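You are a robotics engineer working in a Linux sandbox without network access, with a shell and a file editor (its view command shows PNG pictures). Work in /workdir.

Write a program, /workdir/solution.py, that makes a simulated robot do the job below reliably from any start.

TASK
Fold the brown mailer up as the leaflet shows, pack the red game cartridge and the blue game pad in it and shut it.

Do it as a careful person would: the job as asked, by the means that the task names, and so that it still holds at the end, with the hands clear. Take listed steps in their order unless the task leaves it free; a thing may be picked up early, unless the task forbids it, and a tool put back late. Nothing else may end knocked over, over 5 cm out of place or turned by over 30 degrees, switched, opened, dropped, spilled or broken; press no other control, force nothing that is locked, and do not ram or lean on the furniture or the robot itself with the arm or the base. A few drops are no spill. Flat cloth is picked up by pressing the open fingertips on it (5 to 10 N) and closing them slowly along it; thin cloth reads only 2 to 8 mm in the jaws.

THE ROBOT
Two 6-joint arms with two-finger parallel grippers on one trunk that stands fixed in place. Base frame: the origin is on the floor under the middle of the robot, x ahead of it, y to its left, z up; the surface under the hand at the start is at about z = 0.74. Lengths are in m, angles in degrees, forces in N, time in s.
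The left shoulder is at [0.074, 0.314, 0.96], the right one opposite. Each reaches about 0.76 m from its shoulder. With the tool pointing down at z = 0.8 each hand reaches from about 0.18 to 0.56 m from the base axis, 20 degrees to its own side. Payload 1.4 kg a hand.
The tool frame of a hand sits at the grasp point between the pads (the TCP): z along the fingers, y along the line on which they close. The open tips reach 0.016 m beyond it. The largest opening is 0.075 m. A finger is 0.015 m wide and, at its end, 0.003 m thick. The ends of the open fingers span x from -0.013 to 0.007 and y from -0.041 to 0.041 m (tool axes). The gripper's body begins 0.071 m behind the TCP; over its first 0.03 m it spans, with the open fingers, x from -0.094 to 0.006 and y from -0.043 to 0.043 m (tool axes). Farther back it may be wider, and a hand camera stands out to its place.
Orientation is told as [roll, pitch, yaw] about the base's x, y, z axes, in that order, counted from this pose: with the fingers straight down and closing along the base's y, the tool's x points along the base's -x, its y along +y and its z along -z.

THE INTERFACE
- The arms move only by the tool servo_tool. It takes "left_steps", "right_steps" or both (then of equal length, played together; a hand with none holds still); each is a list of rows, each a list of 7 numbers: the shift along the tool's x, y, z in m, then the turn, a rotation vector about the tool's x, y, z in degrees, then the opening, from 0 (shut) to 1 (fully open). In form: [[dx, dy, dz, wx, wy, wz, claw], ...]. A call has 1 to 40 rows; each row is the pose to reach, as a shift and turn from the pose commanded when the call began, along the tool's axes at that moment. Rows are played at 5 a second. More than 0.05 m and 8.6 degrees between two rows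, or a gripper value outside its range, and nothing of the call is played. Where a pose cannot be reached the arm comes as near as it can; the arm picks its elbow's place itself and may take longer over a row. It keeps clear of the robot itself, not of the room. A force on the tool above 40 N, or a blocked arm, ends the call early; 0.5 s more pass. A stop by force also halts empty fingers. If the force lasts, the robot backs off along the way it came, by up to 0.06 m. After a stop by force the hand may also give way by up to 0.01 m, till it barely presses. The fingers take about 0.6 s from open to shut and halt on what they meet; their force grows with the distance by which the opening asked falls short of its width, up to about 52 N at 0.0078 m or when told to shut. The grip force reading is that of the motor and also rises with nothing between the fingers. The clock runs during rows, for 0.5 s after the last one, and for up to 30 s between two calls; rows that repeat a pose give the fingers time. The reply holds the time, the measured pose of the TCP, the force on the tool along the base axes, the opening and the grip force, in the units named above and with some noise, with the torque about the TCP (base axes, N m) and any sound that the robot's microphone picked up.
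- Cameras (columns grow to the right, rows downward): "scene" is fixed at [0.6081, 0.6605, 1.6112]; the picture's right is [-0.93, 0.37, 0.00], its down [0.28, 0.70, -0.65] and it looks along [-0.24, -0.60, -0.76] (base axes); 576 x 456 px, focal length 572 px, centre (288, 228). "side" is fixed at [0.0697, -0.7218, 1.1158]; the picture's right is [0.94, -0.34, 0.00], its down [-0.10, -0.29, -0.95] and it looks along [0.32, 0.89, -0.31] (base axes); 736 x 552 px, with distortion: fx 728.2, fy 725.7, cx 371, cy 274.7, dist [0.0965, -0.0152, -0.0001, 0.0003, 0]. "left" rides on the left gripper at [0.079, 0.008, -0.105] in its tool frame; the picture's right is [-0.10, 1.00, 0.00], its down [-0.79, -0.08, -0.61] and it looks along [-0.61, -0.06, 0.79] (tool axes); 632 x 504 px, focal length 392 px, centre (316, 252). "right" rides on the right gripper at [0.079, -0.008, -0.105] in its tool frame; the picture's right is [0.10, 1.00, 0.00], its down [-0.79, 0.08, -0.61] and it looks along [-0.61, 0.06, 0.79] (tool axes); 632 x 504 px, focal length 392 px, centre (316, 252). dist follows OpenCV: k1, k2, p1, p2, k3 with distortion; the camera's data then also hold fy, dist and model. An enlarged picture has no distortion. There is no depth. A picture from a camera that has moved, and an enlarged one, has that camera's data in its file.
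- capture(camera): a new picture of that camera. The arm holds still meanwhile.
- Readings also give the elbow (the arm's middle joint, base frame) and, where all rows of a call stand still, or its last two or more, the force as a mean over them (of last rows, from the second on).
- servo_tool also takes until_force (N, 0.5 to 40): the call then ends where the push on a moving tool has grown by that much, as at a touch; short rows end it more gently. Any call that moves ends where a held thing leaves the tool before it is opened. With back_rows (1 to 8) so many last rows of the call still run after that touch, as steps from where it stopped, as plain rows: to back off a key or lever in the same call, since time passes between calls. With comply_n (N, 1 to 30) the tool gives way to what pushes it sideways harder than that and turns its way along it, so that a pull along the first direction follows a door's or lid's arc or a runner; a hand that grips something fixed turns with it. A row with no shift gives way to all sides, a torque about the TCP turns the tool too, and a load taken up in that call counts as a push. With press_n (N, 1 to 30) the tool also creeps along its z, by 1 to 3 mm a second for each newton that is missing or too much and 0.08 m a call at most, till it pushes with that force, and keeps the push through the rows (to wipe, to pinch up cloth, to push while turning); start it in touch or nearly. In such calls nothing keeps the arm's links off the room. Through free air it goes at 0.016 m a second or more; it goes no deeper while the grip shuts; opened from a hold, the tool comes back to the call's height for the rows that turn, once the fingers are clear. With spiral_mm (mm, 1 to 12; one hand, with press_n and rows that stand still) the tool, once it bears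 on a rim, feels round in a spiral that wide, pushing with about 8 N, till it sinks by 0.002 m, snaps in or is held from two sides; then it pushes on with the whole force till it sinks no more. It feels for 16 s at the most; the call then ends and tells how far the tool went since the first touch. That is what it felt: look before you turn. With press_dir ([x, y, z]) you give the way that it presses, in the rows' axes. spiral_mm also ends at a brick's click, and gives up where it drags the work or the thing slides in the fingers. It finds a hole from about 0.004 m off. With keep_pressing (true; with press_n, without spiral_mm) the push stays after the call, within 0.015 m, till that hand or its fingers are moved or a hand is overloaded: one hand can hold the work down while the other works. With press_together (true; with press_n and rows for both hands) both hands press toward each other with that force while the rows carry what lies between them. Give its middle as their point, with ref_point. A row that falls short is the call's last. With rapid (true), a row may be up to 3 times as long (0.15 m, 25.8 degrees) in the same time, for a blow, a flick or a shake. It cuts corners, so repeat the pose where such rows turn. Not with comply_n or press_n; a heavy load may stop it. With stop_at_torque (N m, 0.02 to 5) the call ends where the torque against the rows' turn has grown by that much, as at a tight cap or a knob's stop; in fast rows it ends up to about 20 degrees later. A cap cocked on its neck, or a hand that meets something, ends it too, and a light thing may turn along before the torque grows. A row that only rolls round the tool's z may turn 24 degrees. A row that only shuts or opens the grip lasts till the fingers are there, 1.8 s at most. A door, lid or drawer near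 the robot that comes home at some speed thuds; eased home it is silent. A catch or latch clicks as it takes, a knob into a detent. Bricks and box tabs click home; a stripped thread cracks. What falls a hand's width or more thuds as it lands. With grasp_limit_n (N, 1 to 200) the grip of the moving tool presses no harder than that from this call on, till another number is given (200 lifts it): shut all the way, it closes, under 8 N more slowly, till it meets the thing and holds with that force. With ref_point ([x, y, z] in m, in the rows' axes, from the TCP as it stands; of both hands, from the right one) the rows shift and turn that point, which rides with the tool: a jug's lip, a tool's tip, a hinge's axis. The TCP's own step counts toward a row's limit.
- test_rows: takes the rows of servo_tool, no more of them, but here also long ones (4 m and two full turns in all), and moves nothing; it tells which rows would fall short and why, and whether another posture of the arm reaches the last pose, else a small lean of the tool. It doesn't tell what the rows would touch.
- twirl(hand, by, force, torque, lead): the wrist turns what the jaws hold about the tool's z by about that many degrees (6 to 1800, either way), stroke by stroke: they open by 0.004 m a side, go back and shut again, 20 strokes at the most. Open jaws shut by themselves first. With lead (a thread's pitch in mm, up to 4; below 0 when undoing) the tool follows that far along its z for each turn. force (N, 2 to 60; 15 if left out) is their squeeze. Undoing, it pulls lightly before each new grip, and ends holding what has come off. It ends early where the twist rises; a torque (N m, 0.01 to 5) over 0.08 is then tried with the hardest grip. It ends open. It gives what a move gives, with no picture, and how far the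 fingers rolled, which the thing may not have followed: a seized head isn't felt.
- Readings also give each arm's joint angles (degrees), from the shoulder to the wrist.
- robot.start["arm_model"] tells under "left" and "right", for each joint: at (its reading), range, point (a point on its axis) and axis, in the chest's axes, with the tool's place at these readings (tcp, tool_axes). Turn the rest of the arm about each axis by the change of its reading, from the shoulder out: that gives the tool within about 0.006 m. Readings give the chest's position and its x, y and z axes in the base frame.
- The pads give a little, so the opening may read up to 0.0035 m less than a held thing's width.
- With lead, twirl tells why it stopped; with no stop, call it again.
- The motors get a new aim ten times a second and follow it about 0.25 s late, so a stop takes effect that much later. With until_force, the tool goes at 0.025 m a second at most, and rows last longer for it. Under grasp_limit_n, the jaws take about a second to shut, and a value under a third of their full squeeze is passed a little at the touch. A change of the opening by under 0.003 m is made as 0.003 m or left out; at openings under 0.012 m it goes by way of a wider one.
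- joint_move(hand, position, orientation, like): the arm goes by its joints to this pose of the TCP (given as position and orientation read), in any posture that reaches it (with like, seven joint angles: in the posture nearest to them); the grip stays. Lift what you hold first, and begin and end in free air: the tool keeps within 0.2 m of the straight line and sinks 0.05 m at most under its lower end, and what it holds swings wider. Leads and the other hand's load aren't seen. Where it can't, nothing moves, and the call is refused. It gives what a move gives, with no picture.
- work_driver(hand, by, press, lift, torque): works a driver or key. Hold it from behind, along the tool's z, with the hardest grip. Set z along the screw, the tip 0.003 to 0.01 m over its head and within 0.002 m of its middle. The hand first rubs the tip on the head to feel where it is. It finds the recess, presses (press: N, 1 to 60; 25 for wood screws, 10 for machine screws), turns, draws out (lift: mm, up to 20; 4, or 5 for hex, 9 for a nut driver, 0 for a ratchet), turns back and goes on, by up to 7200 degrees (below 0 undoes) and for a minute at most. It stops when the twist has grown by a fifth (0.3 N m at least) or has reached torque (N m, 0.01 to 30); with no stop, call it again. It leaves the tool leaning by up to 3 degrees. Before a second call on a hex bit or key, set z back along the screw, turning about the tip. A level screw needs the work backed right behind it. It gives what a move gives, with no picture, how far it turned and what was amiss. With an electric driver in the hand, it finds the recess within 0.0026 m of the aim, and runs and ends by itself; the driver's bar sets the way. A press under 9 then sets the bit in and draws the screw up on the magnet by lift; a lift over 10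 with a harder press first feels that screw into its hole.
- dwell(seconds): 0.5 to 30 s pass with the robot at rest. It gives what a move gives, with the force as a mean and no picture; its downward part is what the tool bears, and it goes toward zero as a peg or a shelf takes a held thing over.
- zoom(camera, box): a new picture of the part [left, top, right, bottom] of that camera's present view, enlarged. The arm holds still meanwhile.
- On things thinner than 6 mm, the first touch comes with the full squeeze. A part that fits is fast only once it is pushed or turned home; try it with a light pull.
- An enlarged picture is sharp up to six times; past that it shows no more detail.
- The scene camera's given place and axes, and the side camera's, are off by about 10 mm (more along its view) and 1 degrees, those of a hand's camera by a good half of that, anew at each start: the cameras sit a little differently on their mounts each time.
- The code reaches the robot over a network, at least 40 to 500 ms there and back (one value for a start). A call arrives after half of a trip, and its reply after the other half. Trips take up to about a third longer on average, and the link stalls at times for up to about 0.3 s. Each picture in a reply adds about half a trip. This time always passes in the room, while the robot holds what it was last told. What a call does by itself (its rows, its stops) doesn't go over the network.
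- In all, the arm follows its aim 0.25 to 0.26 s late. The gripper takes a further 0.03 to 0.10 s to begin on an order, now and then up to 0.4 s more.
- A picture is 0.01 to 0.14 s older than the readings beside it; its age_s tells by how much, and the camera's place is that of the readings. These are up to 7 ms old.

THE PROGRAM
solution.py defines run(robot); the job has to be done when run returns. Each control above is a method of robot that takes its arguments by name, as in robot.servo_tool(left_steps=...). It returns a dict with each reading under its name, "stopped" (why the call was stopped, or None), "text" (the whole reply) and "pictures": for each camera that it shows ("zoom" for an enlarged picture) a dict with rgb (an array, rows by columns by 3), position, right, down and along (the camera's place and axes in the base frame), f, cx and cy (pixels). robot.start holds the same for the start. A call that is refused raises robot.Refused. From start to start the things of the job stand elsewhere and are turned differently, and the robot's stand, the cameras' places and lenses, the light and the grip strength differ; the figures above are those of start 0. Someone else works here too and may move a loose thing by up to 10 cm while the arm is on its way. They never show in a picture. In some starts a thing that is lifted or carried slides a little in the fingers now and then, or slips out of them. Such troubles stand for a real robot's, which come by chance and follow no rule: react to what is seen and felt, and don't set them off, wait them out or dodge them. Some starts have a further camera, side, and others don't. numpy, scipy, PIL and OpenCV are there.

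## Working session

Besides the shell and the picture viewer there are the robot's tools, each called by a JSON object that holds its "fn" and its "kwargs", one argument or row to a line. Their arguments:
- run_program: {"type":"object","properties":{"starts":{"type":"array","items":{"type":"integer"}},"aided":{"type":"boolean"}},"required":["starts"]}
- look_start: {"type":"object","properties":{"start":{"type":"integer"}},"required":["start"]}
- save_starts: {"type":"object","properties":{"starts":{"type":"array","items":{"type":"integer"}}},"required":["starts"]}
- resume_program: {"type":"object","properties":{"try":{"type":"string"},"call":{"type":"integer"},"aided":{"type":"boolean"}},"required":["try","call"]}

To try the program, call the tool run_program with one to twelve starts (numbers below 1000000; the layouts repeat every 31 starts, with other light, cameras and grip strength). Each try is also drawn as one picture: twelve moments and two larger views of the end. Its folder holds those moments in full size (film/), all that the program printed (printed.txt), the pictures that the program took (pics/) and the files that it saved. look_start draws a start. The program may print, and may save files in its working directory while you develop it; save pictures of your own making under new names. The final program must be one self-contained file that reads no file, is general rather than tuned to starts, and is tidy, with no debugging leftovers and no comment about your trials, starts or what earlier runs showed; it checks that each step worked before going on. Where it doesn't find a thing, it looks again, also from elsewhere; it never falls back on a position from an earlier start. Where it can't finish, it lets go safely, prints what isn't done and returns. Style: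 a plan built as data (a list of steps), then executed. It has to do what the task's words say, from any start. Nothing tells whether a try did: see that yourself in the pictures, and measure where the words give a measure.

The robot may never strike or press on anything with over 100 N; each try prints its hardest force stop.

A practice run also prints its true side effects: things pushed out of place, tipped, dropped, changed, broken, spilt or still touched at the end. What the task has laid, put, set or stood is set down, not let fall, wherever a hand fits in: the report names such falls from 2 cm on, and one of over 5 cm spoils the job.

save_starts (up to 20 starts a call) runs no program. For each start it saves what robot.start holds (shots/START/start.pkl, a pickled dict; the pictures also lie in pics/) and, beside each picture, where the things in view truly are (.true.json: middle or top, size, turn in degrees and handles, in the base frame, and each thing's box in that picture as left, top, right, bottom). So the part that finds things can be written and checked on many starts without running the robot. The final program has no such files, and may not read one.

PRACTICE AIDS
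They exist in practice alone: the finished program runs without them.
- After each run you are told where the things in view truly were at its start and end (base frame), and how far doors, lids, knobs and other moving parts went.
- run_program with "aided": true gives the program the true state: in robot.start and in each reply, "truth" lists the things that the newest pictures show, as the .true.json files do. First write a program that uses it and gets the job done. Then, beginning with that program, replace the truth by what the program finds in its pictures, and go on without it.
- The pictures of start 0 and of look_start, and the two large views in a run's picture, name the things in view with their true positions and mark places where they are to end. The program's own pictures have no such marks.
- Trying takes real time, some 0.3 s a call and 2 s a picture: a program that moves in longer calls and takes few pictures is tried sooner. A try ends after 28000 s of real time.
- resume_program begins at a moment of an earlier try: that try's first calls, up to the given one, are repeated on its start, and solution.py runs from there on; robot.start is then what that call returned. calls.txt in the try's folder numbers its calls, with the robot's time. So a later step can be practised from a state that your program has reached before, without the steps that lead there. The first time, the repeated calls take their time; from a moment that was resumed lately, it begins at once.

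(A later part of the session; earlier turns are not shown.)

{"fn": "run_program", "kwargs": {
  "starts": [207,208,209,210,211,212,213,214,215,216,217,218]
}}

```text
start 207: the program ran to its end; ended at 1035 s after 496 calls; force stops 0; side effects: none; picture: runs/089_start207/film.png
truly, at the start (base frame, m): brown mailer middle [0.489, -0.01, 0.741], turned 168.0 degrees; red game cartridge middle [0.323, 0.312, 0.748], turned 149.0 degrees; brown mailer inside top [0.488, -0.014, 0.743], turned 168.0 degrees; blue game pad middle [0.477, -0.34, 0.748], turned -41.0 degrees; brown mailer right lid wing middle [0.366, -0.142, 0.741], turned to 0.0 degrees (shut 90.0, open 0.0); brown mailer right back ear middle [0.374, -0.064, 0.741], turned to 0.0 degrees (shut 90.0, open 0.0); brown mailer lid middle [0.457, -0.161, 0.741], turned to -0.0 degrees (shut 90.0, open 0.0); brown mailer right inner wall middle [0.317, 0.027, 0.741], turned to -0.0 degrees (shut 90.0, open 0.0); brown mailer right wall top middle [0.348, 0.02, 0.741], turned to -0.0 degrees (shut 90.0, open 0.0); brown mailer right outer wall middle [0.379, 0.014, 0.741], turned to -0.0 degrees (shut 90.0, open 0.0); brown mailer right front ear middle [0.406, 0.086, 0.741], turned to -0.0 degrees (shut 90.0, open 0.0); brown mailer back wall middle [0.473, -0.086, 0.741], turned to -0.0 degrees (shut 90.0, open 0.0); brown mailer tuck flap middle [0.442, -0.232, 0.741], turned to -0.0 degrees (shut 90.0, open 0.0); brown mailer front wall middle [0.505, 0.066, 0.741], turned to 0.0 degrees (shut 90.0, open 0.0); brown mailer left lid wing middle [0.548, -0.18, 0.741], turned to 0.0 degrees (shut 90.0, open 0.0); brown mailer left back ear middle [0.572, -0.106, 0.741],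 turned to 0.0 degrees (shut 90.0, open 0.0)
truly, at the end (base frame, m): brown mailer middle [0.384, 0.012, 0.741], turned -82.0 degrees; red game cartridge middle [0.396, 0.008, 0.751], turned 7.0 degrees; brown mailer inside top [0.388, 0.012, 0.743], turned -82.0 degrees; blue game pad middle [0.385, 0.013, 0.767], turned 9.0 degrees; brown mailer right wall top middle [0.394, -0.068, 0.799], turned to 92.8 degrees (shut 90.0, open 0.0); brown mailer right front ear middle [0.366, -0.072, 0.769], turned to 89.4 degrees (shut 90.0, open 0.0); brown mailer left wall top middle [0.373, 0.091, 0.8], turned to 89.6 degrees (shut 90.0, open 0.0); brown mailer right outer wall middle [0.395, -0.071, 0.771], turned to 89.5 degrees (shut 90.0, open 0.0); brown mailer right inner wall middle [0.394, -0.064, 0.771], turned to 86.5 degrees (shut 90.0, open 0.0); brown mailer left front ear middle [0.345, 0.087, 0.769], turned to 89.4 degrees (shut 90.0, open 0.0); brown mailer left outer wall middle [0.373, 0.094, 0.771], turned to 89.5 degrees (shut 90.0, open 0.0); brown mailer right lid wing middle [0.394, -0.058, 0.776], turned to 93.9 degrees (shut 90.0, open 0.0); brown mailer left inner wall middle [0.374, 0.087, 0.771], turned to 89.7 degrees (shut 90.0, open 0.0); brown mailer right back ear middle [0.421, -0.064, 0.769], turned to 89.4 degrees (shut 90.0, open 0.0); brown mailer left lid wing middle [0.376, 0.082, 0.776], turned to 94.3 degrees (shut 90.0, open 0.0); brown mailer left back ear middle [0.4, 0.095, 0.769], turned to 89.4 degrees (shut 90.0, open 0.0)
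truly, parts that move: brown mailer right lid wing turns from 90 (shut) to 0 (open) degrees: 0 at the start, 0 to 166 on the way, 93.9 at the end; brown mailer right back ear turns from 90 (shut) to 0 (open) degrees: 0 at the start, 0 to 143.2 on the way, 89.4 at the end; brown mailer lid turns from 90 (shut) to 0 (open) degrees: -0 at the start, -6.7 to 91.5 on the way, 91.5 at the end; brown mailer right inner wall turns from 90 (shut) to 0 (open) degrees: -0 at the start, -0.1 to 109.4 on the way, 86.5 at the end; brown mailer right wall top turns from 90 (shut) to 0 (open) degrees: -0 at the start, -0.1 to 99.4 on the way, 92.8 at the end; brown mailer right outer wall turns from 90 (shut) to 0 (open) degrees: -0 at the start, -0 to 90.4 on the way, 89.5 at the end; brown mailer right front ear turns from 90 (shut) to 0 (open) degrees: -0 at the start, -45.1 to 150.7 on the way, 89.4 at the end; brown mailer back wall turns from 90 (shut) to 0 (open) degrees: -0 at the start, -0.1 to 128.9 on the way, 91.3 at the end
lay the blank across: the right hand cannot reach [ 546. -213.  828.]
The mailer is folded, packed and shut.

start 208: the program ran to its end; ended at 1278 s after 502 calls; force stops 0; side effects: none; picture: runs/089_start208/film.png
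truly, at the start (base frame, m): brown mailer middle [0.398, 0.05, 0.741], turned -93.0 degrees; red game cartridge middle [0.503, 0.331, 0.748], turned -53.0 degrees; brown mailer inside top [0.402, 0.05, 0.743], turned -93.0 degrees; blue game pad middle [0.554, -0.202, 0.748], turned 39.0 degrees; brown mailer left inner wall middle [0.408, 0.226, 0.741], turned to -0.0 degrees (shut 90.0, open 0.0); brown mailer right inner wall middle [0.387, -0.126, 0.741], turned to -0.0 degrees (shut 90.0, open 0.0); brown mailer left wall top middle [0.406, 0.195, 0.741], turned to -0.0 degrees (shut 90.0, open 0.0); brown mailer left front ear middle [0.327, 0.155, 0.741], turned to -0.0 degrees (shut 90.0, open 0.0); brown mailer right wall top middle [0.389, -0.095, 0.741], turned to -0.0 degrees (shut 90.0, open 0.0); brown mailer left outer wall middle [0.404, 0.162, 0.741], turned to -0.0 degrees (shut 90.0, open 0.0)
truly, at the end (base frame, m): brown mailer middle [0.391, 0.001, 0.741], turned -85.0 degrees; red game cartridge middle [0.4, -0.005, 0.751], turned -175.0 degrees; brown mailer inside top [0.395, 0.001, 0.743], turned -85.0 degrees; blue game pad middle [0.389, 0.003, 0.767], turned -174.0 degrees; brown mailer left wall top middle [0.384, 0.081, 0.8], turned to 89.3 degrees (shut 90.0, open 0.0); brown mailer left front ear middle [0.356, 0.079, 0.769], turned to 89.4 degrees (shut 90.0, open 0.0); brown mailer left outer wall middle [0.384, 0.084, 0.771], turned to 89.5 degrees (shut 90.0, open 0.0); brown mailer right wall top middle [0.397, -0.079, 0.8], turned to 89.2 degrees (shut 90.0, open 0.0); brown mailer left inner wall middle [0.385, 0.077, 0.771], turned to 90.0 degrees (shut 90.0, open 0.0); brown mailer left lid wing middle [0.386,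 0.07, 0.776], turned to 99.0 degrees (shut 90.0, open 0.0); brown mailer left back ear middle [0.411, 0.083, 0.769], turned to 89.4 degrees (shut 90.0, open 0.0); brown mailer right outer wall middle [0.398, -0.082, 0.771], turned to 89.5 degrees (shut 90.0, open 0.0); brown mailer right inner wall middle [0.397, -0.075, 0.771], turned to 90.1 degrees (shut 90.0, open 0.0); brown mailer right lid wing middle [0.398, -0.068, 0.776], turned to 96.8 degrees (shut 90.0, open 0.0); brown mailer right back ear middle [0.424, -0.076, 0.769], turned to 89.4 degrees (shut 90.0, open 0.0); brown mailer lid middle [0.391, 0.001, 0.797], turned to 91.5 degrees (shut 90.0, open 0.0)
truly, parts that move: brown mailer left inner wall turns from 90 (shut) to 0 (open) degrees: -0 at the start, -0 to 105.8 on the way, 90 at the end; brown mailer right inner wall turns from 90 (shut) to 0 (open) degrees: -0 at the start, -0 to 112.4 on the way, 90.1 at the end; brown mailer left wall top turns from 90 (shut) to 0 (open) degrees: -0 at the start, -0 to 99.1 on the way, 89.3 at the end; brown mailer left front ear turns from 90 (shut) to 0 (open) degrees: -0 at the start, -47 to 148.8 on the way, 89.4 at the end; brown mailer right wall top turns from 90 (shut) to 0 (open) degrees: -0 at the start, -0 to 99.5 on the way, 89.2 at the end; brown mailer left outer wall turns from 90 (shut) to 0 (open) degrees: -0 at the start, -0 to 90.3 on the way, 89.5 at the end; brown mailer left back ear turns from 90 (shut) to 0 (open) degrees: 0 at the start, -9.8 to 155.9 on the way, 89.4 at the end; brown mailer front wall turns from 90 (shut) to 0 (open) degrees: 0 at the start, 0 to 153.3 on the way, 89.1 at the end
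The mailer is folded, packed and shut.

start 209: the program ran to its end; ended at 1103 s after 507 calls; force stops 0; side effects: none; picture: runs/089_start209/film.png
truly, at the start (base frame, m): brown mailer middle [0.445, -0.007, 0.741], turned -127.0 degrees; red game cartridge middle [0.418, 0.291, 0.748], turned 144.0 degrees; brown mailer inside top [0.449, -0.01, 0.743], turned -127.0 degrees; blue game pad middle [0.37, -0.237, 0.748], turned -84.0 degrees; brown mailer right inner wall middle [0.338, -0.147, 0.741], turned to -0.0 degrees (shut 90.0, open 0.0); brown mailer right wall top middle [0.357, -0.122, 0.741], turned to -0.0 degrees (shut 90.0, open 0.0); brown mailer right outer wall middle [0.377, -0.097, 0.741], turned to -0.0 degrees (shut 90.0, open 0.0); brown mailer right front ear middle [0.323, -0.041, 0.741], turned to -0.0 degrees (shut 90.0, open 0.0); brown mailer right back ear middle [0.445, -0.134, 0.741], turned to 0.0 degrees (shut 90.0, open 0.0); brown mailer front wall middle [0.384, 0.04, 0.741], turned to 0.0 degrees (shut 90.0, open 0.0); brown mailer right lid wing middle [0.511, -0.175, 0.741], turned to 0.0 degrees (shut 90.0, open 0.0); brown mailer back wall middle [0.507, -0.055, 0.741], turned to -0.0 degrees (shut 90.0, open 0.0); folded yellow t-shirt middle [0.536, 0.675, 0.771], turned -89.0 degrees; folded yellow t-shirt middle [0.528, 0.667, 0.75], turned -91.0 degrees; brown mailer lid middle [0.568, -0.101, 0.741], turned to -0.0 degrees (shut 90.0, open 0.0); brown mailer left front ear middle [0.446, 0.12, 0.741], turned to -0.0 degrees (shut 90.0, open 0.0)
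truly, at the end (base frame, m): brown mailer middle [0.393, -0.008, 0.741], turned -84.0 degrees; red game cartridge middle [0.405, -0.015, 0.751], turned 6.0 degrees; brown mailer inside top [0.397, -0.008, 0.743], turned -84.0 degrees; blue game pad middle [0.393, -0.007, 0.767], turned 8.0 degrees; brown mailer left wall top middle [0.385, 0.071, 0.8], turned to 88.6 degrees (shut 90.0, open 0.0); brown mailer right wall top middle [0.402, -0.088, 0.799], turned to 92.9 degrees (shut 90.0, open 0.0); brown mailer right front ear middle [0.374, -0.091, 0.769], turned to 89.4 degrees (shut 90.0, open 0.0); brown mailer left front ear middle [0.357, 0.068, 0.769], turned to 89.4 degrees (shut 90.0, open 0.0); brown mailer left outer wall middle [0.385, 0.075, 0.771], turned to 89.5 degrees (shut 90.0, open 0.0); brown mailer right outer wall middle [0.402, -0.091, 0.771], turned to 89.5 degrees (shut 90.0, open 0.0); brown mailer left inner wall middle [0.385, 0.068, 0.771], turned to 90.6 degrees (shut 90.0, open 0.0); brown mailer right inner wall middle [0.401, -0.084, 0.771], turned to 86.4 degrees (shut 90.0, open 0.0); brown mailer left lid wing middle [0.387, 0.062, 0.776], turned to 93.6 degrees (shut 90.0, open 0.0); brown mailer right lid wing middle [0.402, -0.077, 0.776], turned to 98.4 degrees (shut 90.0, open 0.0); brown mailer left back ear middle [0.412, 0.074, 0.769], turned to 89.4 degrees (shut 90.0, open 0.0); brown mailer right back ear middle [0.429, -0.085, 0.769], turned to 89.4 degrees (shut 90.0, open 0.0)
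truly, parts that move: brown mailer right inner wall turns from 90 (shut) to 0 (open) degrees: -0 at the start, -0.1 to 110.2 on the way, 86.4 at the end; brown mailer right wall top turns from 90 (shut) to 0 (open) degrees: -0 at the start, -0.1 to 99.1 on the way, 92.9 at the end; brown mailer right outer wall turns from 90 (shut) to 0 (open) degrees: -0 at the start, -0 to 90.4 on the way, 89.5 at the end; brown mailer right front ear turns from 90 (shut) to 0 (open) degrees: -0 at the start, -45.6 to 160.2 on the way, 89.4 at the end; brown mailer right back ear turns from 90 (shut) to 0 (open) degrees: 0 at the start, 0 to 137.5 on the way, 89.4 at the end; brown mailer front wall turns from 90 (shut) to 0 (open) degrees: 0 at the start, 0 to 152.9 on the way, 89.1 at the end; brown mailer right lid wing turns from 90 (shut) to 0 (open) degrees: 0 at the start, -0.2 to 166.7 on the way, 98.4 at the end; brown mailer back wall turns from 90 (shut) to 0 (open) degrees: -0 at the start, -0.1 to 128.1 on the way, 91.3 at the end
The mailer is folded, packed and shut.

start 210: the program ran to its end; ended at 1159 s after 513 calls; force stops 0; side effects: none; picture: runs/089_start210/film.png
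truly, at the start (base frame, m): brown mailer middle [0.494, -0.056, 0.741], turned 158.0 degrees; red game cartridge middle [0.493, 0.166, 0.748], turned -5.0 degrees; brown mailer inside top [0.493, -0.06, 0.743], turned 158.0 degrees; blue game pad middle [0.48, -0.432, 0.748], turned -122.0 degrees; brown mailer right lid wing middle [0.35, -0.165, 0.741], turned to 0.0 degrees (shut 90.0, open 0.0); brown mailer lid middle [0.436, -0.199, 0.741], turned to -0.0 degrees (shut 90.0, open 0.0); brown mailer tuck flap middle [0.409, -0.267, 0.741], turned to -0.0 degrees (shut 90.0, open 0.0); brown mailer right back ear middle [0.372, -0.089, 0.741], turned to 0.0 degrees (shut 90.0, open 0.0); brown mailer back wall middle [0.465, -0.129, 0.741], turned to -0.0 degrees (shut 90.0, open 0.0); brown mailer left lid wing middle [0.523, -0.234, 0.741], turned to 0.0 degrees (shut 90.0, open 0.0); brown mailer right outer wall middle [0.39, -0.014, 0.741], turned to -0.0 degrees (shut 90.0, open 0.0); brown mailer right wall top middle [0.36, -0.002, 0.741], turned to -0.0 degrees (shut 90.0, open 0.0); brown mailer right inner wall middle [0.331, 0.01, 0.741], turned to -0.0 degrees (shut 90.0, open 0.0); brown mailer left back ear middle [0.559, -0.165, 0.741], turned to 0.0 degrees (shut 90.0, open 0.0); brown mailer right front ear middle [0.429, 0.053, 0.741], turned to -0.0 degrees (shut 90.0, open 0.0); brown mailer left outer wall middle [0.598, -0.098, 0.741], turned to -0.0 degrees (shut 90.0, open 0.0)
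truly, at the end (base frame, m): brown mailer middle [0.397, 0.003, 0.741], turned -93.0 degrees; red game cartridge middle [0.406, -0.004, 0.751], turned -5.0 degrees; brown mailer inside top [0.401, 0.003, 0.743], turned -93.0 degrees; blue game pad middle [0.396, 0.003, 0.767], turned -1.0 degrees; brown mailer left wall top middle [0.401, 0.083, 0.799], turned to 94.0 degrees (shut 90.0, open 0.0); brown mailer left front ear middle [0.373, 0.085, 0.769], turned to 89.4 degrees (shut 90.0, open 0.0); brown mailer left outer wall middle [0.401, 0.087, 0.771], turned to 89.5 degrees (shut 90.0, open 0.0); brown mailer right wall top middle [0.392, -0.077, 0.799], turned to 92.3 degrees (shut 90.0, open 0.0); brown mailer left inner wall middle [0.401, 0.08, 0.771], turned to 85.3 degrees (shut 90.0, open 0.0); brown mailer left lid wing middle [0.402, 0.073, 0.776], turned to 95.8 degrees (shut 90.0, open 0.0); brown mailer right front ear middle [0.364, -0.075, 0.769], turned to 89.4 degrees (shut 90.0, open 0.0); brown mailer right outer wall middle [0.392, -0.08, 0.771], turned to 89.5 degrees (shut 90.0, open 0.0); brown mailer left back ear middle [0.428, 0.082, 0.769], turned to 89.4 degrees (shut 90.0, open 0.0); brown mailer right inner wall middle [0.392, -0.073, 0.771], turned to 87.0 degrees (shut 90.0, open 0.0); brown mailer right lid wing middle [0.394, -0.066, 0.776], turned to 96.3 degrees (shut 90.0, open 0.0); brown mailer right back ear middle [0.419, -0.078, 0.769], turned to 89.4 degrees (shut 90.0, open 0.0)
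truly, parts that move: brown mailer right lid wing turns from 90 (shut) to 0 (open) degrees: 0 at the start, 0 to 163.2 on the way, 96.3 at the end; brown mailer lid turns from 90 (shut) to 0 (open) degrees: -0 at the start, -6.6 to 91.5 on the way, 91.5 at the end; brown mailer tuck flap turns from 90 (shut) to 0 (open) degrees: -0 at the start, -0 to 128.1 on the way, 88.1 at the end; brown mailer right back ear turns from 90 (shut) to 0 (open) degrees: 0 at the start, 0 to 137.9 on the way, 89.4 at the end; brown mailer back wall turns from 90 (shut) to 0 (open) degrees: -0 at the start, -0 to 128.7 on the way, 91.3 at the end; brown mailer left lid wing turns from 90 (shut) to 0 (open) degrees: 0 at the start, 0 to 162.1 on the way, 95.8 at the end; brown mailer right outer wall turns from 90 (shut) to 0 (open) degrees: -0 at the start, -1.5 to 90.4 on the way, 89.5 at the end; brown mailer right wall top turns from 90 (shut) to 0 (open) degrees: -0 at the start, -0.1 to 99.3 on the way, 92.3 at the end
pack the pad: the blue game pad is not in the fingers
The mailer is folded, packed and shut.

start 211: the program ran to its end; ended at 1024 s after 503 calls; force stops 0; side effects: none; picture: runs/089_start211/film.png
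truly, at the start (base frame, m): brown mailer middle [0.378, -0.053, 0.741], turned -82.0 degrees; red game cartridge middle [0.439, 0.27, 0.748], turned 57.0 degrees; brown mailer inside top [0.382, -0.053, 0.743], turned -82.0 degrees; blue game pad middle [0.488, -0.339, 0.748], turned 93.0 degrees; folded yellow t-shirt middle [0.536, 0.675, 0.771], turned -89.0 degrees; folded yellow t-shirt middle [0.528, 0.667, 0.75], turned -91.0 degrees; brown mailer right inner wall middle [0.402, -0.228, 0.741], turned to -0.0 degrees (shut 90.0, open 0.0); brown mailer left inner wall middle [0.355, 0.122, 0.741], turned to -0.0 degrees (shut 90.0, open 0.0); brown mailer right wall top middle [0.398, -0.197, 0.741], turned to -0.0 degrees (shut 90.0, open 0.0); brown mailer left wall top middle [0.359, 0.091, 0.741], turned to -0.0 degrees (shut 90.0, open 0.0); brown mailer right front ear middle [0.316, -0.164, 0.741], turned to -0.0 degrees (shut 90.0, open 0.0); brown mailer right outer wall middle [0.393, -0.165, 0.741], turned to -0.0 degrees (shut 90.0, open 0.0)
truly, at the end (base frame, m): brown mailer middle [0.39, 0.006, 0.741], turned -85.0 degrees; red game cartridge middle [0.397, 0.004, 0.751], turned 5.0 degrees; brown mailer inside top [0.393, 0.007, 0.743], turned -85.0 degrees; blue game pad middle [0.389, 0.009, 0.767], turned -174.0 degrees; brown mailer right wall top middle [0.396, -0.074, 0.799], turned to 91.4 degrees (shut 90.0, open 0.0); brown mailer left wall top middle [0.383, 0.086, 0.8], turned to 87.5 degrees (shut 90.0, open 0.0); brown mailer right front ear middle [0.368, -0.076, 0.769], turned to 89.4 degrees (shut 90.0, open 0.0); brown mailer right outer wall middle [0.396, -0.077, 0.771], turned to 89.5 degrees (shut 90.0, open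 0.0); brown mailer left front ear middle [0.355, 0.084, 0.769], turned to 89.4 degrees (shut 90.0, open 0.0); brown mailer left outer wall middle [0.383, 0.09, 0.771], turned to 89.5 degrees (shut 90.0, open 0.0); brown mailer right inner wall middle [0.396, -0.07, 0.771], turned to 87.9 degrees (shut 90.0, open 0.0); brown mailer right lid wing middle [0.397, -0.064, 0.776], turned to 92.9 degrees (shut 90.0, open 0.0); brown mailer left inner wall middle [0.383, 0.082, 0.772], turned to 91.8 degrees (shut 90.0, open 0.0); brown mailer right back ear middle [0.423, -0.071, 0.769], turned to 89.4 degrees (shut 90.0, open 0.0); brown mailer left lid wing middle [0.385, 0.075, 0.776], turned to 99.4 degrees (shut 90.0, open 0.0); brown mailer left back ear middle [0.41, 0.088, 0.769], turned to 89.4 degrees (shut 90.0, open 0.0)
truly, parts that move: brown mailer right inner wall turns from 90 (shut) to 0 (open) degrees: -0 at the start, -0 to 106.7 on the way, 87.9 at the end; brown mailer left inner wall turns from 90 (shut) to 0 (open) degrees: -0 at the start, -0 to 104.6 on the way, 91.8 at the end; brown mailer right wall top turns from 90 (shut) to 0 (open) degrees: -0 at the start, -0 to 99.1 on the way, 91.4 at the end; brown mailer left wall top turns from 90 (shut) to 0 (open) degrees: -0 at the start, -0 to 99 on the way, 87.5 at the end; brown mailer right front ear turns from 90 (shut) to 0 (open) degrees: -0 at the start, -49.5 to 148.6 on the way, 89.4 at the end; brown mailer right outer wall turns from 90 (shut) to 0 (open) degrees: -0 at the start, -0 to 90.4 on the way, 89.5 at the end; brown mailer left outer wall turns from 90 (shut) to 0 (open) degrees: -0 at the start, -0 to 90.4 on the way, 89.5 at the end; brown mailer left front ear turns from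 90 (shut) to 0 (open) degrees: -0 at the start, -49.5 to 151.5 on the way, 89.4 at the end
The mailer is folded, packed and shut.

start 212: the program ran to its end; ended at 1195 s after 482 calls; force stops 0; side effects: none; picture: runs/089_start212/film.png
truly, at the start (base frame, m): brown mailer middle [0.461, 0.108, 0.741], turned -109.0 degrees; red game cartridge middle [0.409, 0.37, 0.748], turned -131.0 degrees; brown mailer inside top [0.465, 0.106, 0.743], turned -109.0 degrees; blue game pad middle [0.581, -0.12, 0.748], turned -34.0 degrees; brown mailer left front ear middle [0.422, 0.228, 0.741], turned to -0.0 degrees (shut 90.0, open 0.0); brown mailer front wall middle [0.388, 0.133, 0.741], turned to 0.0 degrees (shut 90.0, open 0.0); brown mailer left wall top middle [0.509, 0.244, 0.741], turned to -0.0 degrees (shut 90.0, open 0.0); brown mailer left outer wall middle [0.498, 0.214, 0.741], turned to -0.0 degrees (shut 90.0, open 0.0); brown mailer left inner wall middle [0.519, 0.274, 0.741], turned to -0.0 degrees (shut 90.0, open 0.0); brown mailer right front ear middle [0.355, 0.038, 0.741], turned to -0.0 degrees (shut 90.0, open 0.0); brown mailer left back ear middle [0.567, 0.178, 0.741], turned to 0.0 degrees (shut 90.0, open 0.0); brown mailer back wall middle [0.534, 0.082, 0.741], turned to -0.0 degrees (shut 90.0, open 0.0); brown mailer right outer wall middle [0.423, 0.001, 0.741], turned to -0.0 degrees (shut 90.0, open 0.0); brown mailer right wall top middle [0.413, -0.029, 0.741], turned to -0.0 degrees (shut 90.0, open 0.0); purple motor driver middle [0.548, -0.76, 0.751], turned -81.0 degrees; brown mailer left lid wing middle [0.637, 0.144, 0.741], turned to 0.0 degrees (shut 90.0, open 0.0)
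truly, at the end (base frame, m): brown mailer middle [0.391, 0.005, 0.741], turned -83.0 degrees; red game cartridge middle [0.402, -0.001, 0.751], turned -174.0 degrees; brown mailer inside top [0.395, 0.006, 0.743], turned -83.0 degrees; blue game pad middle [0.39, 0.005, 0.767], turned 7.0 degrees; brown mailer left wall top middle [0.381, 0.085, 0.8], turned to 88.4 degrees (shut 90.0, open 0.0); brown mailer right wall top middle [0.401, -0.074, 0.799], turned to 92.8 degrees (shut 90.0, open 0.0); brown mailer left outer wall middle [0.381, 0.088, 0.771], turned to 89.5 degrees (shut 90.0, open 0.0); brown mailer left front ear middle [0.354, 0.081, 0.769], turned to 89.4 degrees (shut 90.0, open 0.0); brown mailer right front ear middle [0.373, -0.078, 0.769], turned to 89.4 degrees (shut 90.0, open 0.0); brown mailer left inner wall middle [0.382, 0.081, 0.772], turned to 90.9 degrees (shut 90.0, open 0.0); brown mailer right outer wall middle [0.402, -0.078, 0.771], turned to 89.5 degrees (shut 90.0, open 0.0); brown mailer left back ear middle [0.408, 0.088, 0.769], turned to 89.4 degrees (shut 90.0, open 0.0); brown mailer left lid wing middle [0.384, 0.074, 0.776], turned to 96.9 degrees (shut 90.0, open 0.0); brown mailer right inner wall middle [0.401, -0.071, 0.771], turned to 86.5 degrees (shut 90.0, open 0.0); brown mailer right lid wing middle [0.401, -0.065, 0.776], turned to 93.0 degrees (shut 90.0, open 0.0); brown mailer right back ear middle [0.428, -0.071, 0.769], turned to 89.4 degrees (shut 90.0, open 0.0)
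truly, parts that move: brown mailer left front ear turns from 90 (shut) to 0 (open) degrees: -0 at the start, -47.8 to 154.8 on the way, 89.4 at the end; brown mailer front wall turns from 90 (shut) to 0 (open) degrees: 0 at the start, 0 to 153.5 on the way, 89.1 at the end; brown mailer left wall top turns from 90 (shut) to 0 (open) degrees: -0 at the start, -0 to 98.9 on the way, 88.4 at the end; brown mailer left outer wall turns from 90 (shut) to 0 (open) degrees: -0 at the start, -0 to 90.2 on the way, 89.5 at the end; brown mailer left inner wall turns from 90 (shut) to 0 (open) degrees: -0 at the start, -0 to 109.4 on the way, 90.9 at the end; brown mailer right front ear turns from 90 (shut) to 0 (open) degrees: -0 at the start, -47.8 to 151.9 on the way, 89.4 at the end; brown mailer left back ear turns from 90 (shut) to 0 (open) degrees: 0 at the start, -10.3 to 139.4 on the way, 89.4 at the end; brown mailer back wall turns from 90 (shut) to 0 (open) degrees: -0 at the start, -0.1 to 128.5 on the way, 91.3 at the end
The mailer is folded, packed and shut.

start 213: the program ran to its end; ended at 1110 s after 494 calls; force stops 0; side effects: none; picture: runs/089_start213/film.png
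truly, at the start (base frame, m): brown mailer middle [0.454, 0.01, 0.741], turned -149.0 degrees; red game cartridge middle [0.415, 0.307, 0.748], turned 154.0 degrees; brown mailer inside top [0.456, 0.007, 0.743], turned -149.0 degrees; blue game pad middle [0.461, -0.25, 0.748], turned -5.0 degrees; brown mailer right front ear middle [0.327, 0.024, 0.741], turned to -0.0 degrees (shut 90.0, open 0.0); brown mailer front wall middle [0.414, 0.077, 0.741], turned to 0.0 degrees (shut 90.0, open 0.0); brown mailer right wall top middle [0.329, -0.064, 0.741], turned to -0.0 degrees (shut 90.0, open 0.0); brown mailer right outer wall middle [0.357, -0.047, 0.741], turned to -0.0 degrees (shut 90.0, open 0.0); brown mailer right inner wall middle [0.302, -0.08, 0.741], turned to -0.0 degrees (shut 90.0, open 0.0); brown mailer left front ear middle [0.502, 0.128, 0.741], turned to -0.0 degrees (shut 90.0, open 0.0); brown mailer right back ear middle [0.406, -0.107, 0.741], turned to 0.0 degrees (shut 90.0, open 0.0); brown mailer back wall middle [0.493, -0.057, 0.741], turned to -0.0 degrees (shut 90.0, open 0.0); brown mailer left outer wall middle [0.55, 0.067, 0.741], turned to -0.0 degrees (shut 90.0, open 0.0); brown mailer right lid wing middle [0.452, -0.17, 0.741], turned to 0.0 degrees (shut 90.0, open 0.0); brown mailer left wall top middle [0.578, 0.084, 0.741], turned to -0.0 degrees (shut 90.0, open 0.0); brown mailer left back ear middle [0.58, -0.004, 0.741], turned to 0.0 degrees (shut 90.0, open 0.0)
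truly, at the end (base frame, m): brown mailer middle [0.389, 0.011, 0.741], turned -83.0 degrees; red game cartridge middle [0.399, 0.007, 0.751], turned 7.0 degrees; brown mailer inside top [0.393, 0.012, 0.743], turned -83.0 degrees; blue game pad middle [0.39, 0.012, 0.767], turned 9.0 degrees; brown mailer left wall top middle [0.379, 0.091, 0.799], turned to 93.9 degrees (shut 90.0, open 0.0); brown mailer right wall top middle [0.4, -0.068, 0.8], turned to 89.0 degrees (shut 90.0, open 0.0); brown mailer left front ear middle [0.351, 0.087, 0.769], turned to 89.4 degrees (shut 90.0, open 0.0); brown mailer left outer wall middle [0.379, 0.094, 0.771], turned to 89.5 degrees (shut 90.0, open 0.0); brown mailer right front ear middle [0.372, -0.072, 0.769], turned to 89.4 degrees (shut 90.0, open 0.0); brown mailer left inner wall middle [0.38, 0.087, 0.771], turned to 85.4 degrees (shut 90.0, open 0.0); brown mailer right outer wall middle [0.4, -0.072, 0.771], turned to 89.5 degrees (shut 90.0, open 0.0); brown mailer left back ear middle [0.406, 0.094, 0.769], turned to 89.4 degrees (shut 90.0, open 0.0); brown mailer left lid wing middle [0.382, 0.079, 0.776], turned to 99.6 degrees (shut 90.0, open 0.0); brown mailer right inner wall middle [0.399, -0.065, 0.771], turned to 90.3 degrees (shut 90.0, open 0.0); brown mailer right lid wing middle [0.4, -0.058, 0.776], turned to 94.6 degrees (shut 90.0, open 0.0); brown mailer right back ear middle [0.426, -0.065, 0.769], turned to 89.4 degrees (shut 90.0, open 0.0)
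truly, parts that move: brown mailer right front ear turns from 90 (shut) to 0 (open) degrees: -0 at the start, -45.3 to 148.6 on the way, 89.4 at the end; brown mailer front wall turns from 90 (shut) to 0 (open) degrees: 0 at the start, 0 to 152.8 on the way, 89.1 at the end; brown mailer right wall top turns from 90 (shut) to 0 (open) degrees: -0 at the start, -0.1 to 99.5 on the way, 89 at the end; brown mailer right outer wall turns from 90 (shut) to 0 (open) degrees: -0 at the start, -1.5 to 90.4 on the way, 89.5 at the end; brown mailer right inner wall turns from 90 (shut) to 0 (open) degrees: -0 at the start, -0.1 to 106.3 on the way, 90.3 at the end; brown mailer left front ear turns from 90 (shut) to 0 (open) degrees: -0 at the start, -45.3 to 151.1 on the way, 89.4 at the end; brown mailer right back ear turns from 90 (shut) to 0 (open) degrees: 0 at the start, 0 to 149.3 on the way, 89.4 at the end; brown mailer back wall turns from 90 (shut) to 0 (open) degrees: -0 at the start, -0.1 to 128.3 on the way, 91.3 at the end
lay the blank across: the left hand cannot reach [490.  81. 793.]
The mailer is folded, packed and shut.

start 214: the program ran to its end; ended at 1204 s after 534 calls; force stops 0; side effects: none; picture: runs/089_start214/film.png
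truly, at the start (base frame, m): brown mailer middle [0.452, -0.108, 0.741], turned -103.0 degrees; red game cartridge middle [0.474, 0.197, 0.748], turned -114.0 degrees; brown mailer inside top [0.456, -0.109, 0.743], turned -103.0 degrees; blue game pad middle [0.557, -0.334, 0.748], turned 75.0 degrees; brown mailer left front ear middle [0.4, 0.008, 0.741], turned to -0.0 degrees (shut 90.0, open 0.0); brown mailer front wall middle [0.376, -0.091, 0.741], turned to 0.0 degrees (shut 90.0, open 0.0); brown mailer left outer wall middle [0.477, 0.002, 0.741], turned to -0.0 degrees (shut 90.0, open 0.0); brown mailer left wall top middle [0.484, 0.034, 0.741], turned to -0.0 degrees (shut 90.0, open 0.0); brown mailer left inner wall middle [0.491, 0.064, 0.741], turned to -0.0 degrees (shut 90.0, open 0.0); brown mailer right front ear middle [0.356, -0.19, 0.741], turned to -0.0 degrees (shut 90.0, open 0.0); brown mailer left back ear middle [0.549, -0.026, 0.741], turned to 0.0 degrees (shut 90.0, open 0.0); brown mailer right inner wall middle [0.414, -0.28, 0.741], turned to -0.0 degrees (shut 90.0, open 0.0); brown mailer back wall middle [0.529, -0.125, 0.741], turned to -0.0 degrees (shut 90.0, open 0.0); brown mailer right outer wall middle [0.428, -0.218, 0.741], turned to -0.0 degrees (shut 90.0, open 0.0); brown mailer right wall top middle [0.421, -0.249, 0.741], turned to -0.0 degrees (shut 90.0, open 0.0); brown mailer right back ear middle [0.505, -0.223, 0.741], turned to 0.0 degrees (shut 90.0, open 0.0)
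truly, at the end (base frame, m): brown mailer middle [0.394, 0.003, 0.741], turned -87.0 degrees; red game cartridge middle [0.404, -0.005, 0.751], turned -177.0 degrees; brown mailer inside top [0.398, 0.003, 0.743], turned -87.0 degrees; blue game pad middle [0.395, 0.004, 0.767], turned -175.0 degrees; brown mailer left wall top middle [0.391, 0.083, 0.8], turned to 84.4 degrees (shut 90.0, open 0.0); brown mailer right wall top middle [0.398, -0.078, 0.8], turned to 87.2 degrees (shut 90.0, open 0.0); brown mailer right front ear middle [0.37, -0.079, 0.769], turned to 89.4 degrees (shut 90.0, open 0.0); brown mailer left front ear middle [0.363, 0.081, 0.769], turned to 89.4 degrees (shut 90.0, open 0.0); brown mailer left outer wall middle [0.391, 0.086, 0.771], turned to 89.5 degrees (shut 90.0, open 0.0); brown mailer right outer wall middle [0.398, -0.081, 0.771], turned to 89.5 degrees (shut 90.0, open 0.0); brown mailer left inner wall middle [0.391, 0.079, 0.772], turned to 94.8 degrees (shut 90.0, open 0.0); brown mailer right inner wall middle [0.398, -0.074, 0.772], turned to 92.1 degrees (shut 90.0, open 0.0); brown mailer left lid wing middle [0.393, 0.072, 0.776], turned to 96.9 degrees (shut 90.0, open 0.0); brown mailer right lid wing middle [0.399, -0.068, 0.776], turned to 94.8 degrees (shut 90.0, open 0.0); brown mailer left back ear middle [0.418, 0.084, 0.769], turned to 89.4 degrees (shut 90.0, open 0.0); brown mailer right back ear middle [0.425, -0.076, 0.769], turned to 89.4 degrees (shut 90.0, open 0.0)
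truly, parts that move: brown mailer left front ear turns from 90 (shut) to 0 (open) degrees: -0 at the start, -44.7 to 148.8 on the way, 89.4 at the end; brown mailer front wall turns from 90 (shut) to 0 (open) degrees: 0 at the start, 0 to 152.6 on the way, 89.1 at the end; brown mailer left outer wall turns from 90 (shut) to 0 (open) degrees: -0 at the start, -0 to 90.3 on the way, 89.5 at the end; brown mailer left wall top turns from 90 (shut) to 0 (open) degrees: -0 at the start, -0 to 99 on the way, 84.4 at the end; brown mailer left inner wall turns from 90 (shut) to 0 (open) degrees: -0 at the start, -0 to 111.3 on the way, 94.8 at the end; brown mailer right front ear turns from 90 (shut) to 0 (open) degrees: -0 at the start, -44.7 to 162.1 on the way, 89.4 at the end; brown mailer left back ear turns from 90 (shut) to 0 (open) degrees: 0 at the start, -11.2 to 145.8 on the way, 89.4 at the end; brown mailer right inner wall turns from 90 (shut) to 0 (open) degrees: -0 at the start, -0.1 to 105.4 on the way, 92.1 at the end
pack the cartridge: the red game cartridge is not in the fingers
The mailer is folded, packed and shut.

start 215: the program ran to its end; ended at 1191 s after 523 calls; force stops 0; side effects: none; picture: runs/089_start215/film.png
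truly, at the start (base frame, m): brown mailer middle [0.303, -0.084, 0.741], turned -71.0 degrees; red game cartridge middle [0.361, 0.136, 0.748], turned -60.0 degrees; brown mailer inside top [0.306, -0.083, 0.743], turned -71.0 degrees; blue game pad middle [0.432, -0.29, 0.748], turned 118.0 degrees; brown mailer right inner wall middle [0.361, -0.251, 0.741], turned to -0.0 degrees (shut 90.0, open 0.0); brown mailer right wall top middle [0.351, -0.221, 0.741], turned to -0.0 degrees (shut 90.0, open 0.0); brown mailer right outer wall middle [0.34, -0.191, 0.741], turned to -0.0 degrees (shut 90.0, open 0.0); brown mailer right front ear middle [0.264, -0.205, 0.741], turned to -0.0 degrees (shut 90.0, open 0.0); brown mailer right back ear middle [0.408, -0.155, 0.741], turned to 0.0 degrees (shut 90.0, open 0.0); brown mailer right lid wing middle [0.479, -0.121, 0.741], turned to 0.0 degrees (shut 90.0, open 0.0); brown mailer front wall middle [0.229, -0.11, 0.741], turned to 0.0 degrees (shut 90.0, open 0.0); brown mailer back wall middle [0.376, -0.059, 0.741], turned to -0.0 degrees (shut 90.0, open 0.0); brown mailer lid middle [0.448, -0.033, 0.741], turned to -0.0 degrees (shut 90.0, open 0.0); folded yellow t-shirt middle [0.486, 0.675, 0.771], turned -89.0 degrees; folded yellow t-shirt middle [0.478, 0.667, 0.75], turned -91.0 degrees; leaflet middle [0.693, -0.132, 0.873], turned -101.0 degrees
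truly, at the end (base frame, m): brown mailer middle [0.392, 0.004, 0.741], turned -88.0 degrees; red game cartridge middle [0.402, -0.003, 0.751], turned -178.0 degrees; brown mailer inside top [0.396, 0.005, 0.743], turned -88.0 degrees; blue game pad middle [0.393, 0.004, 0.767], turned -175.0 degrees; brown mailer right wall top middle [0.396, -0.076, 0.8], turned to 89.6 degrees (shut 90.0, open 0.0); brown mailer left wall top middle [0.389, 0.085, 0.8], turned to 85.2 degrees (shut 90.0, open 0.0); brown mailer right front ear middle [0.367, -0.077, 0.769], turned to 89.4 degrees (shut 90.0, open 0.0); brown mailer right outer wall middle [0.396, -0.079, 0.771], turned to 89.5 degrees (shut 90.0, open 0.0); brown mailer left front ear middle [0.361, 0.083, 0.769], turned to 89.4 degrees (shut 90.0, open 0.0); brown mailer left outer wall middle [0.389, 0.088, 0.771], turned to 89.5 degrees (shut 90.0, open 0.0); brown mailer right inner wall middle [0.395, -0.072, 0.771], turned to 89.7 degrees (shut 90.0, open 0.0); brown mailer right lid wing middle [0.397, -0.067, 0.776], turned to 92.7 degrees (shut 90.0, open 0.0); brown mailer left inner wall middle [0.389, 0.081, 0.772], turned to 94.1 degrees (shut 90.0, open 0.0); brown mailer left lid wing middle [0.391, 0.074, 0.776], turned to 96.8 degrees (shut 90.0, open 0.0); brown mailer right back ear middle [0.423, -0.075, 0.769], turned to 89.4 degrees (shut 90.0, open 0.0); brown mailer left back ear middle [0.416, 0.086, 0.769], turned to 89.4 degrees (shut 90.0, open 0.0)
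truly, parts that move: brown mailer right inner wall turns from 90 (shut) to 0 (open) degrees: -0 at the start, -0 to 104.6 on the way, 89.7 at the end; brown mailer right wall top turns from 90 (shut) to 0 (open) degrees: -0 at the start, -0 to 99.1 on the way, 89.6 at the end; brown mailer right outer wall turns from 90 (shut) to 0 (open) degrees: -0 at the start, -0.2 to 90.4 on the way, 89.5 at the end; brown mailer right front ear turns from 90 (shut) to 0 (open) degrees: -0 at the start, -46.8 to 145.1 on the way, 89.4 at the end; brown mailer right back ear turns from 90 (shut) to 0 (open) degrees: 0 at the start, 0 to 149 on the way, 89.4 at the end; brown mailer right lid wing turns from 90 (shut) to 0 (open) degrees: 0 at the start, 0 to 157.1 on the way, 92.7 at the end; brown mailer front wall turns from 90 (shut) to 0 (open) degrees: 0 at the start, 0 to 153.2 on the way, 89.1 at the end; brown mailer back wall turns from 90 (shut) to 0 (open) degrees: -0 at the start, -0.1 to 128.8 on the way, 91.3 at the end
clear the pad away: the blue game pad is not in the fingers
clear the pad away: the blue game pad is not in the fingers
The mailer is folded, packed and shut.

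start 216: the program ran to its end; ended at 1117 s after 510 calls; force stops 0; side effects: none; picture: runs/089_start216/film.png
truly, at the start (base frame, m): brown mailer middle [0.418, -0.069, 0.741], turned 102.0 degrees; red game cartridge middle [0.566, 0.174, 0.748], turned -162.0 degrees; brown mailer inside top [0.414, -0.07, 0.743], turned 102.0 degrees; blue game pad middle [0.538, -0.351, 0.748], turned 17.0 degrees; brown mailer left lid wing middle [0.286, -0.191, 0.741], turned to 0.0 degrees (shut 90.0, open 0.0); folded yellow t-shirt middle [0.586, 0.625, 0.771], turned -89.0 degrees; folded yellow t-shirt middle [0.578, 0.617, 0.75], turned -91.0 degrees; brown mailer right inner wall middle [0.383, 0.104, 0.741], turned to -0.0 degrees (shut 90.0, open 0.0); brown mailer left inner wall middle [0.454, -0.242, 0.741], turned to -0.0 degrees (shut 90.0, open 0.0); brown mailer left back ear middle [0.364, -0.184, 0.741], turned to 0.0 degrees (shut 90.0, open 0.0); brown mailer left wall top middle [0.447, -0.211, 0.741], turned to -0.0 degrees (shut 90.0, open 0.0)
truly, at the end (base frame, m): brown mailer middle [0.394, 0.003, 0.741], turned -85.0 degrees; red game cartridge middle [0.403, -0.003, 0.751], turned -175.0 degrees; brown mailer inside top [0.398, 0.003, 0.743], turned -85.0 degrees; blue game pad middle [0.392, 0.006, 0.767], turned -172.0 degrees; brown mailer left wall top middle [0.387, 0.083, 0.8], turned to 81.8 degrees (shut 90.0, open 0.0); brown mailer right wall top middle [0.401, -0.077, 0.799], turned to 90.7 degrees (shut 90.0, open 0.0); brown mailer left front ear middle [0.359, 0.08, 0.769], turned to 89.4 degrees (shut 90.0, open 0.0); brown mailer right front ear middle [0.373, -0.079, 0.769], turned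 to 89.4 degrees (shut 90.0, open 0.0); brown mailer left outer wall middle [0.386, 0.086, 0.771], turned to 89.6 degrees (shut 90.0, open 0.0); brown mailer right outer wall middle [0.401, -0.08, 0.771], turned to 89.5 degrees (shut 90.0, open 0.0); brown mailer left inner wall middle [0.387, 0.079, 0.772], turned to 97.4 degrees (shut 90.0, open 0.0); brown mailer left lid wing middle [0.389, 0.072, 0.776], turned to 98.5 degrees (shut 90.0, open 0.0); brown mailer right inner wall middle [0.4, -0.073, 0.771], turned to 88.6 degrees (shut 90.0, open 0.0); brown mailer left back ear middle [0.414, 0.085, 0.769], turned to 89.4 degrees (shut 90.0, open 0.0); brown mailer right lid wing middle [0.401, -0.068, 0.776], turned to 92.2 degrees (shut 90.0, open 0.0); brown mailer right back ear middle [0.428, -0.074, 0.769], turned to 89.4 degrees (shut 90.0, open 0.0)
truly, parts that move: brown mailer left lid wing turns from 90 (shut) to 0 (open) degrees: 0 at the start, 0 to 167 on the way, 98.5 at the end; brown mailer right inner wall turns from 90 (shut) to 0 (open) degrees: -0 at the start, -0 to 111.6 on the way, 88.6 at the end; brown mailer left inner wall turns from 90 (shut) to 0 (open) degrees: -0 at the start, -0 to 108.7 on the way, 97.4 at the end; brown mailer left back ear turns from 90 (shut) to 0 (open) degrees: 0 at the start, -10.3 to 149.2 on the way, 89.4 at the end; brown mailer left wall top turns from 90 (shut) to 0 (open) degrees: -0 at the start, -0 to 98.9 on the way, 81.8 at the end; brown mailer right wall top turns from 90 (shut) to 0 (open) degrees: -0 at the start, -0 to 99.2 on the way, 90.7 at the end; brown mailer right outer wall turns from 90 (shut) to 0 (open) degrees: -0 at the start, -1.5 to 90.4 on the way, 89.5 at the end; brown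 mailer right back ear turns from 90 (shut) to 0 (open) degrees: 0 at the start, 0 to 151 on the way, 89.4 at the end
The mailer is folded, packed and shut.

start 217: the program ran to its end; ended at 1122 s after 533 calls; force stops 0; side effects: none; picture: runs/089_start217/film.png
truly, at the start (base frame, m): brown mailer middle [0.307, 0.098, 0.741], turned -77.0 degrees; red game cartridge middle [0.547, 0.276, 0.748], turned -61.0 degrees; brown mailer inside top [0.311, 0.099, 0.743], turned -77.0 degrees; blue game pad middle [0.434, -0.257, 0.748], turned 16.0 degrees; brown mailer right front ear middle [0.254, -0.018, 0.741], turned to -0.0 degrees (shut 90.0, open 0.0); brown mailer right wall top middle [0.338, -0.044, 0.741], turned to -0.0 degrees (shut 90.0, open 0.0); brown mailer right inner wall middle [0.345, -0.074, 0.741], turned to -0.0 degrees (shut 90.0, open 0.0); brown mailer right outer wall middle [0.331, -0.012, 0.741], turned to -0.0 degrees (shut 90.0, open 0.0); brown mailer front wall middle [0.231, 0.081, 0.741], turned to 0.0 degrees (shut 90.0, open 0.0); brown mailer right back ear middle [0.404, 0.016, 0.741], turned to 0.0 degrees (shut 90.0, open 0.0); brown mailer back wall middle [0.383, 0.115, 0.741], turned to -0.0 degrees (shut 90.0, open 0.0); brown mailer right lid wing middle [0.478, 0.041, 0.741], turned to 0.0 degrees (shut 90.0, open 0.0); brown mailer left front ear middle [0.21, 0.18, 0.741], turned to -0.0 degrees (shut 90.0, open 0.0); folded yellow t-shirt middle [0.486, 0.775, 0.771], turned -89.0 degrees; brown mailer lid middle [0.458, 0.131, 0.741], turned to -0.0 degrees (shut 90.0, open 0.0); brown mailer left outer wall middle [0.282, 0.207, 0.741], turned to -0.0 degrees (shut 90.0,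 open 0.0)
truly, at the end (base frame, m): brown mailer middle [0.402, 0.001, 0.741], turned -89.0 degrees; red game cartridge middle [0.412, -0.004, 0.751], turned 179.0 degrees; brown mailer inside top [0.406, 0.001, 0.743], turned -89.0 degrees; blue game pad middle [0.402, 0.0, 0.767], turned -178.0 degrees; brown mailer left wall top middle [0.401, 0.081, 0.8], turned to 85.8 degrees (shut 90.0, open 0.0); brown mailer right wall top middle [0.403, -0.079, 0.799], turned to 92.3 degrees (shut 90.0, open 0.0); brown mailer left front ear middle [0.373, 0.081, 0.769], turned to 89.4 degrees (shut 90.0, open 0.0); brown mailer left outer wall middle [0.401, 0.084, 0.771], turned to 89.5 degrees (shut 90.0, open 0.0); brown mailer right front ear middle [0.374, -0.08, 0.769], turned to 89.4 degrees (shut 90.0, open 0.0); brown mailer left inner wall middle [0.401, 0.077, 0.772], turned to 93.5 degrees (shut 90.0, open 0.0); brown mailer right outer wall middle [0.403, -0.083, 0.771], turned to 89.5 degrees (shut 90.0, open 0.0); brown mailer left lid wing middle [0.402, 0.07, 0.776], turned to 96.5 degrees (shut 90.0, open 0.0); brown mailer right inner wall middle [0.403, -0.076, 0.771], turned to 87.0 degrees (shut 90.0, open 0.0); brown mailer left back ear middle [0.428, 0.081, 0.769], turned to 89.4 degrees (shut 90.0, open 0.0); brown mailer right lid wing middle [0.404, -0.07, 0.776], turned to 93.5 degrees (shut 90.0, open 0.0); brown mailer right back ear middle [0.43, -0.079, 0.769], turned to 89.4 degrees (shut 90.0, open 0.0)
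truly, parts that move: brown mailer right front ear turns from 90 (shut) to 0 (open) degrees: -0 at the start, -48.5 to 150.6 on the way, 89.4 at the end; brown mailer right wall top turns from 90 (shut) to 0 (open) degrees: -0 at the start, -0 to 99.2 on the way, 92.3 at the end; brown mailer right inner wall turns from 90 (shut) to 0 (open) degrees: -0 at the start, -0.1 to 110.5 on the way, 87 at the end; brown mailer right outer wall turns from 90 (shut) to 0 (open) degrees: -0 at the start, -0 to 90.4 on the way, 89.5 at the end; brown mailer front wall turns from 90 (shut) to 0 (open) degrees: 0 at the start, 0 to 153.7 on the way, 89.1 at the end; brown mailer right back ear turns from 90 (shut) to 0 (open) degrees: 0 at the start, 0 to 152.7 on the way, 89.4 at the end; brown mailer back wall turns from 90 (shut) to 0 (open) degrees: -0 at the start, -0.1 to 129 on the way, 91.3 at the end; brown mailer right lid wing turns from 90 (shut) to 0 (open) degrees: 0 at the start, 0 to 158.7 on the way, 93.5 at the end
pack the pad: the blue game pad is not in the fingers
The mailer is folded, packed and shut.

start 218: the program ran to its end; ended at 1488 s after 686 calls; force stops 0; side effects: none; picture: runs/089_start218/film.png
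truly, at the start (base frame, m): brown mailer middle [0.4, 0.013, 0.741], turned -31.0 degrees; red game cartridge middle [0.45, 0.408, 0.748], turned -113.0 degrees; brown mailer inside top [0.402, 0.016, 0.743], turned -31.0 degrees; blue game pad middle [0.408, -0.226, 0.748], turned 160.0 degrees; brown mailer front wall middle [0.36, -0.054, 0.741], turned to 0.0 degrees (shut 90.0, open 0.0); brown mailer left front ear middle [0.274, -0.002, 0.741], turned to -0.0 degrees (shut 90.0, open 0.0); brown mailer right front ear middle [0.448, -0.105, 0.741], turned to -0.0 degrees (shut 90.0, open 0.0); brown mailer left outer wall middle [0.303, 0.07, 0.741], turned to -0.0 degrees (shut 90.0, open 0.0); brown mailer left wall top middle [0.275, 0.086, 0.741], turned to -0.0 degrees (shut 90.0, open 0.0); brown mailer right outer wall middle [0.497, -0.044, 0.741], turned to -0.0 degrees (shut 90.0, open 0.0); brown mailer left back ear middle [0.351, 0.13, 0.741], turned to 0.0 degrees (shut 90.0, open 0.0); brown mailer left inner wall middle [0.248, 0.102, 0.741], turned to -0.0 degrees (shut 90.0, open 0.0); brown mailer back wall middle [0.439, 0.08, 0.741], turned to -0.0 degrees (shut 90.0, open 0.0); brown mailer right wall top middle [0.525, -0.061, 0.741], turned to -0.0 degrees (shut 90.0, open 0.0); brown mailer left lid wing middle [0.398, 0.193, 0.741], turned to 0.0 degrees (shut 90.0, open 0.0); brown mailer right inner wall middle [0.552, -0.077, 0.741], turned to -0.0 degrees (shut 90.0, open 0.0)
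truly, at the end (base frame, m): brown mailer middle [0.379, -0.006, 0.741], turned -87.0 degrees; red game cartridge middle [0.388, -0.003, 0.751], turned 2.0 degrees; brown mailer inside top [0.383, -0.006, 0.743], turned -87.0 degrees; blue game pad middle [0.376, -0.005, 0.767], turned -176.0 degrees; brown mailer right wall top middle [0.383, -0.086, 0.799], turned to 90.6 degrees (shut 90.0, open 0.0); brown mailer right front ear middle [0.355, -0.088, 0.769], turned to 89.4 degrees (shut 90.0, open 0.0); brown mailer right outer wall middle [0.383, -0.09, 0.771], turned to 89.5 degrees (shut 90.0, open 0.0); brown mailer left wall top middle [0.374, 0.074, 0.799], turned to 92.8 degrees (shut 90.0, open 0.0); brown mailer right inner wall middle [0.383, -0.083, 0.771], turned to 88.7 degrees (shut 90.0, open 0.0); brown mailer right lid wing middle [0.384, -0.077, 0.776], turned to 92.4 degrees (shut 90.0, open 0.0); brown mailer left front ear middle [0.346, 0.072, 0.769], turned to 89.4 degrees (shut 90.0, open 0.0); brown mailer left outer wall middle [0.374, 0.077, 0.771], turned to 89.5 degrees (shut 90.0, open 0.0); brown mailer right back ear middle [0.41, -0.085, 0.769], turned to 89.4 degrees (shut 90.0, open 0.0); brown mailer left inner wall middle [0.374, 0.07, 0.771], turned to 86.5 degrees (shut 90.0, open 0.0); brown mailer left lid wing middle [0.376, 0.062, 0.776], turned to 98.8 degrees (shut 90.0, open 0.0); brown mailer left back ear middle [0.401, 0.075, 0.769], turned to 89.4 degrees (shut 90.0, open 0.0)
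truly, parts that move: brown mailer front wall turns from 90 (shut) to 0 (open) degrees: 0 at the start, 0 to 153.4 on the way, 89.1 at the end; brown mailer left front ear turns from 90 (shut) to 0 (open) degrees: -0 at the start, -47.4 to 154.7 on the way, 89.4 at the end; brown mailer right front ear turns from 90 (shut) to 0 (open) degrees: -0 at the start, -47.4 to 145.1 on the way, 89.4 at the end; brown mailer left outer wall turns from 90 (shut) to 0 (open) degrees: -0 at the start, -0 to 90.4 on the way, 89.5 at the end; brown mailer left wall top turns from 90 (shut) to 0 (open) degrees: -0 at the start, -0 to 99.2 on the way, 92.8 at the end; brown mailer right outer wall turns from 90 (shut) to 0 (open) degrees: -0 at the start, -0 to 90.4 on the way, 89.5 at the end; brown mailer left back ear turns from 90 (shut) to 0 (open) degrees: 0 at the start, -9.6 to 146.4 on the way, 89.4 at the end; brown mailer left inner wall turns from 90 (shut) to 0 (open) degrees: -0 at the start, -0 to 110.2 on the way, 86.5 at the end
pack the cartridge: the red game cartridge is not in the fingers
The mailer is folded, packed and shut.
```

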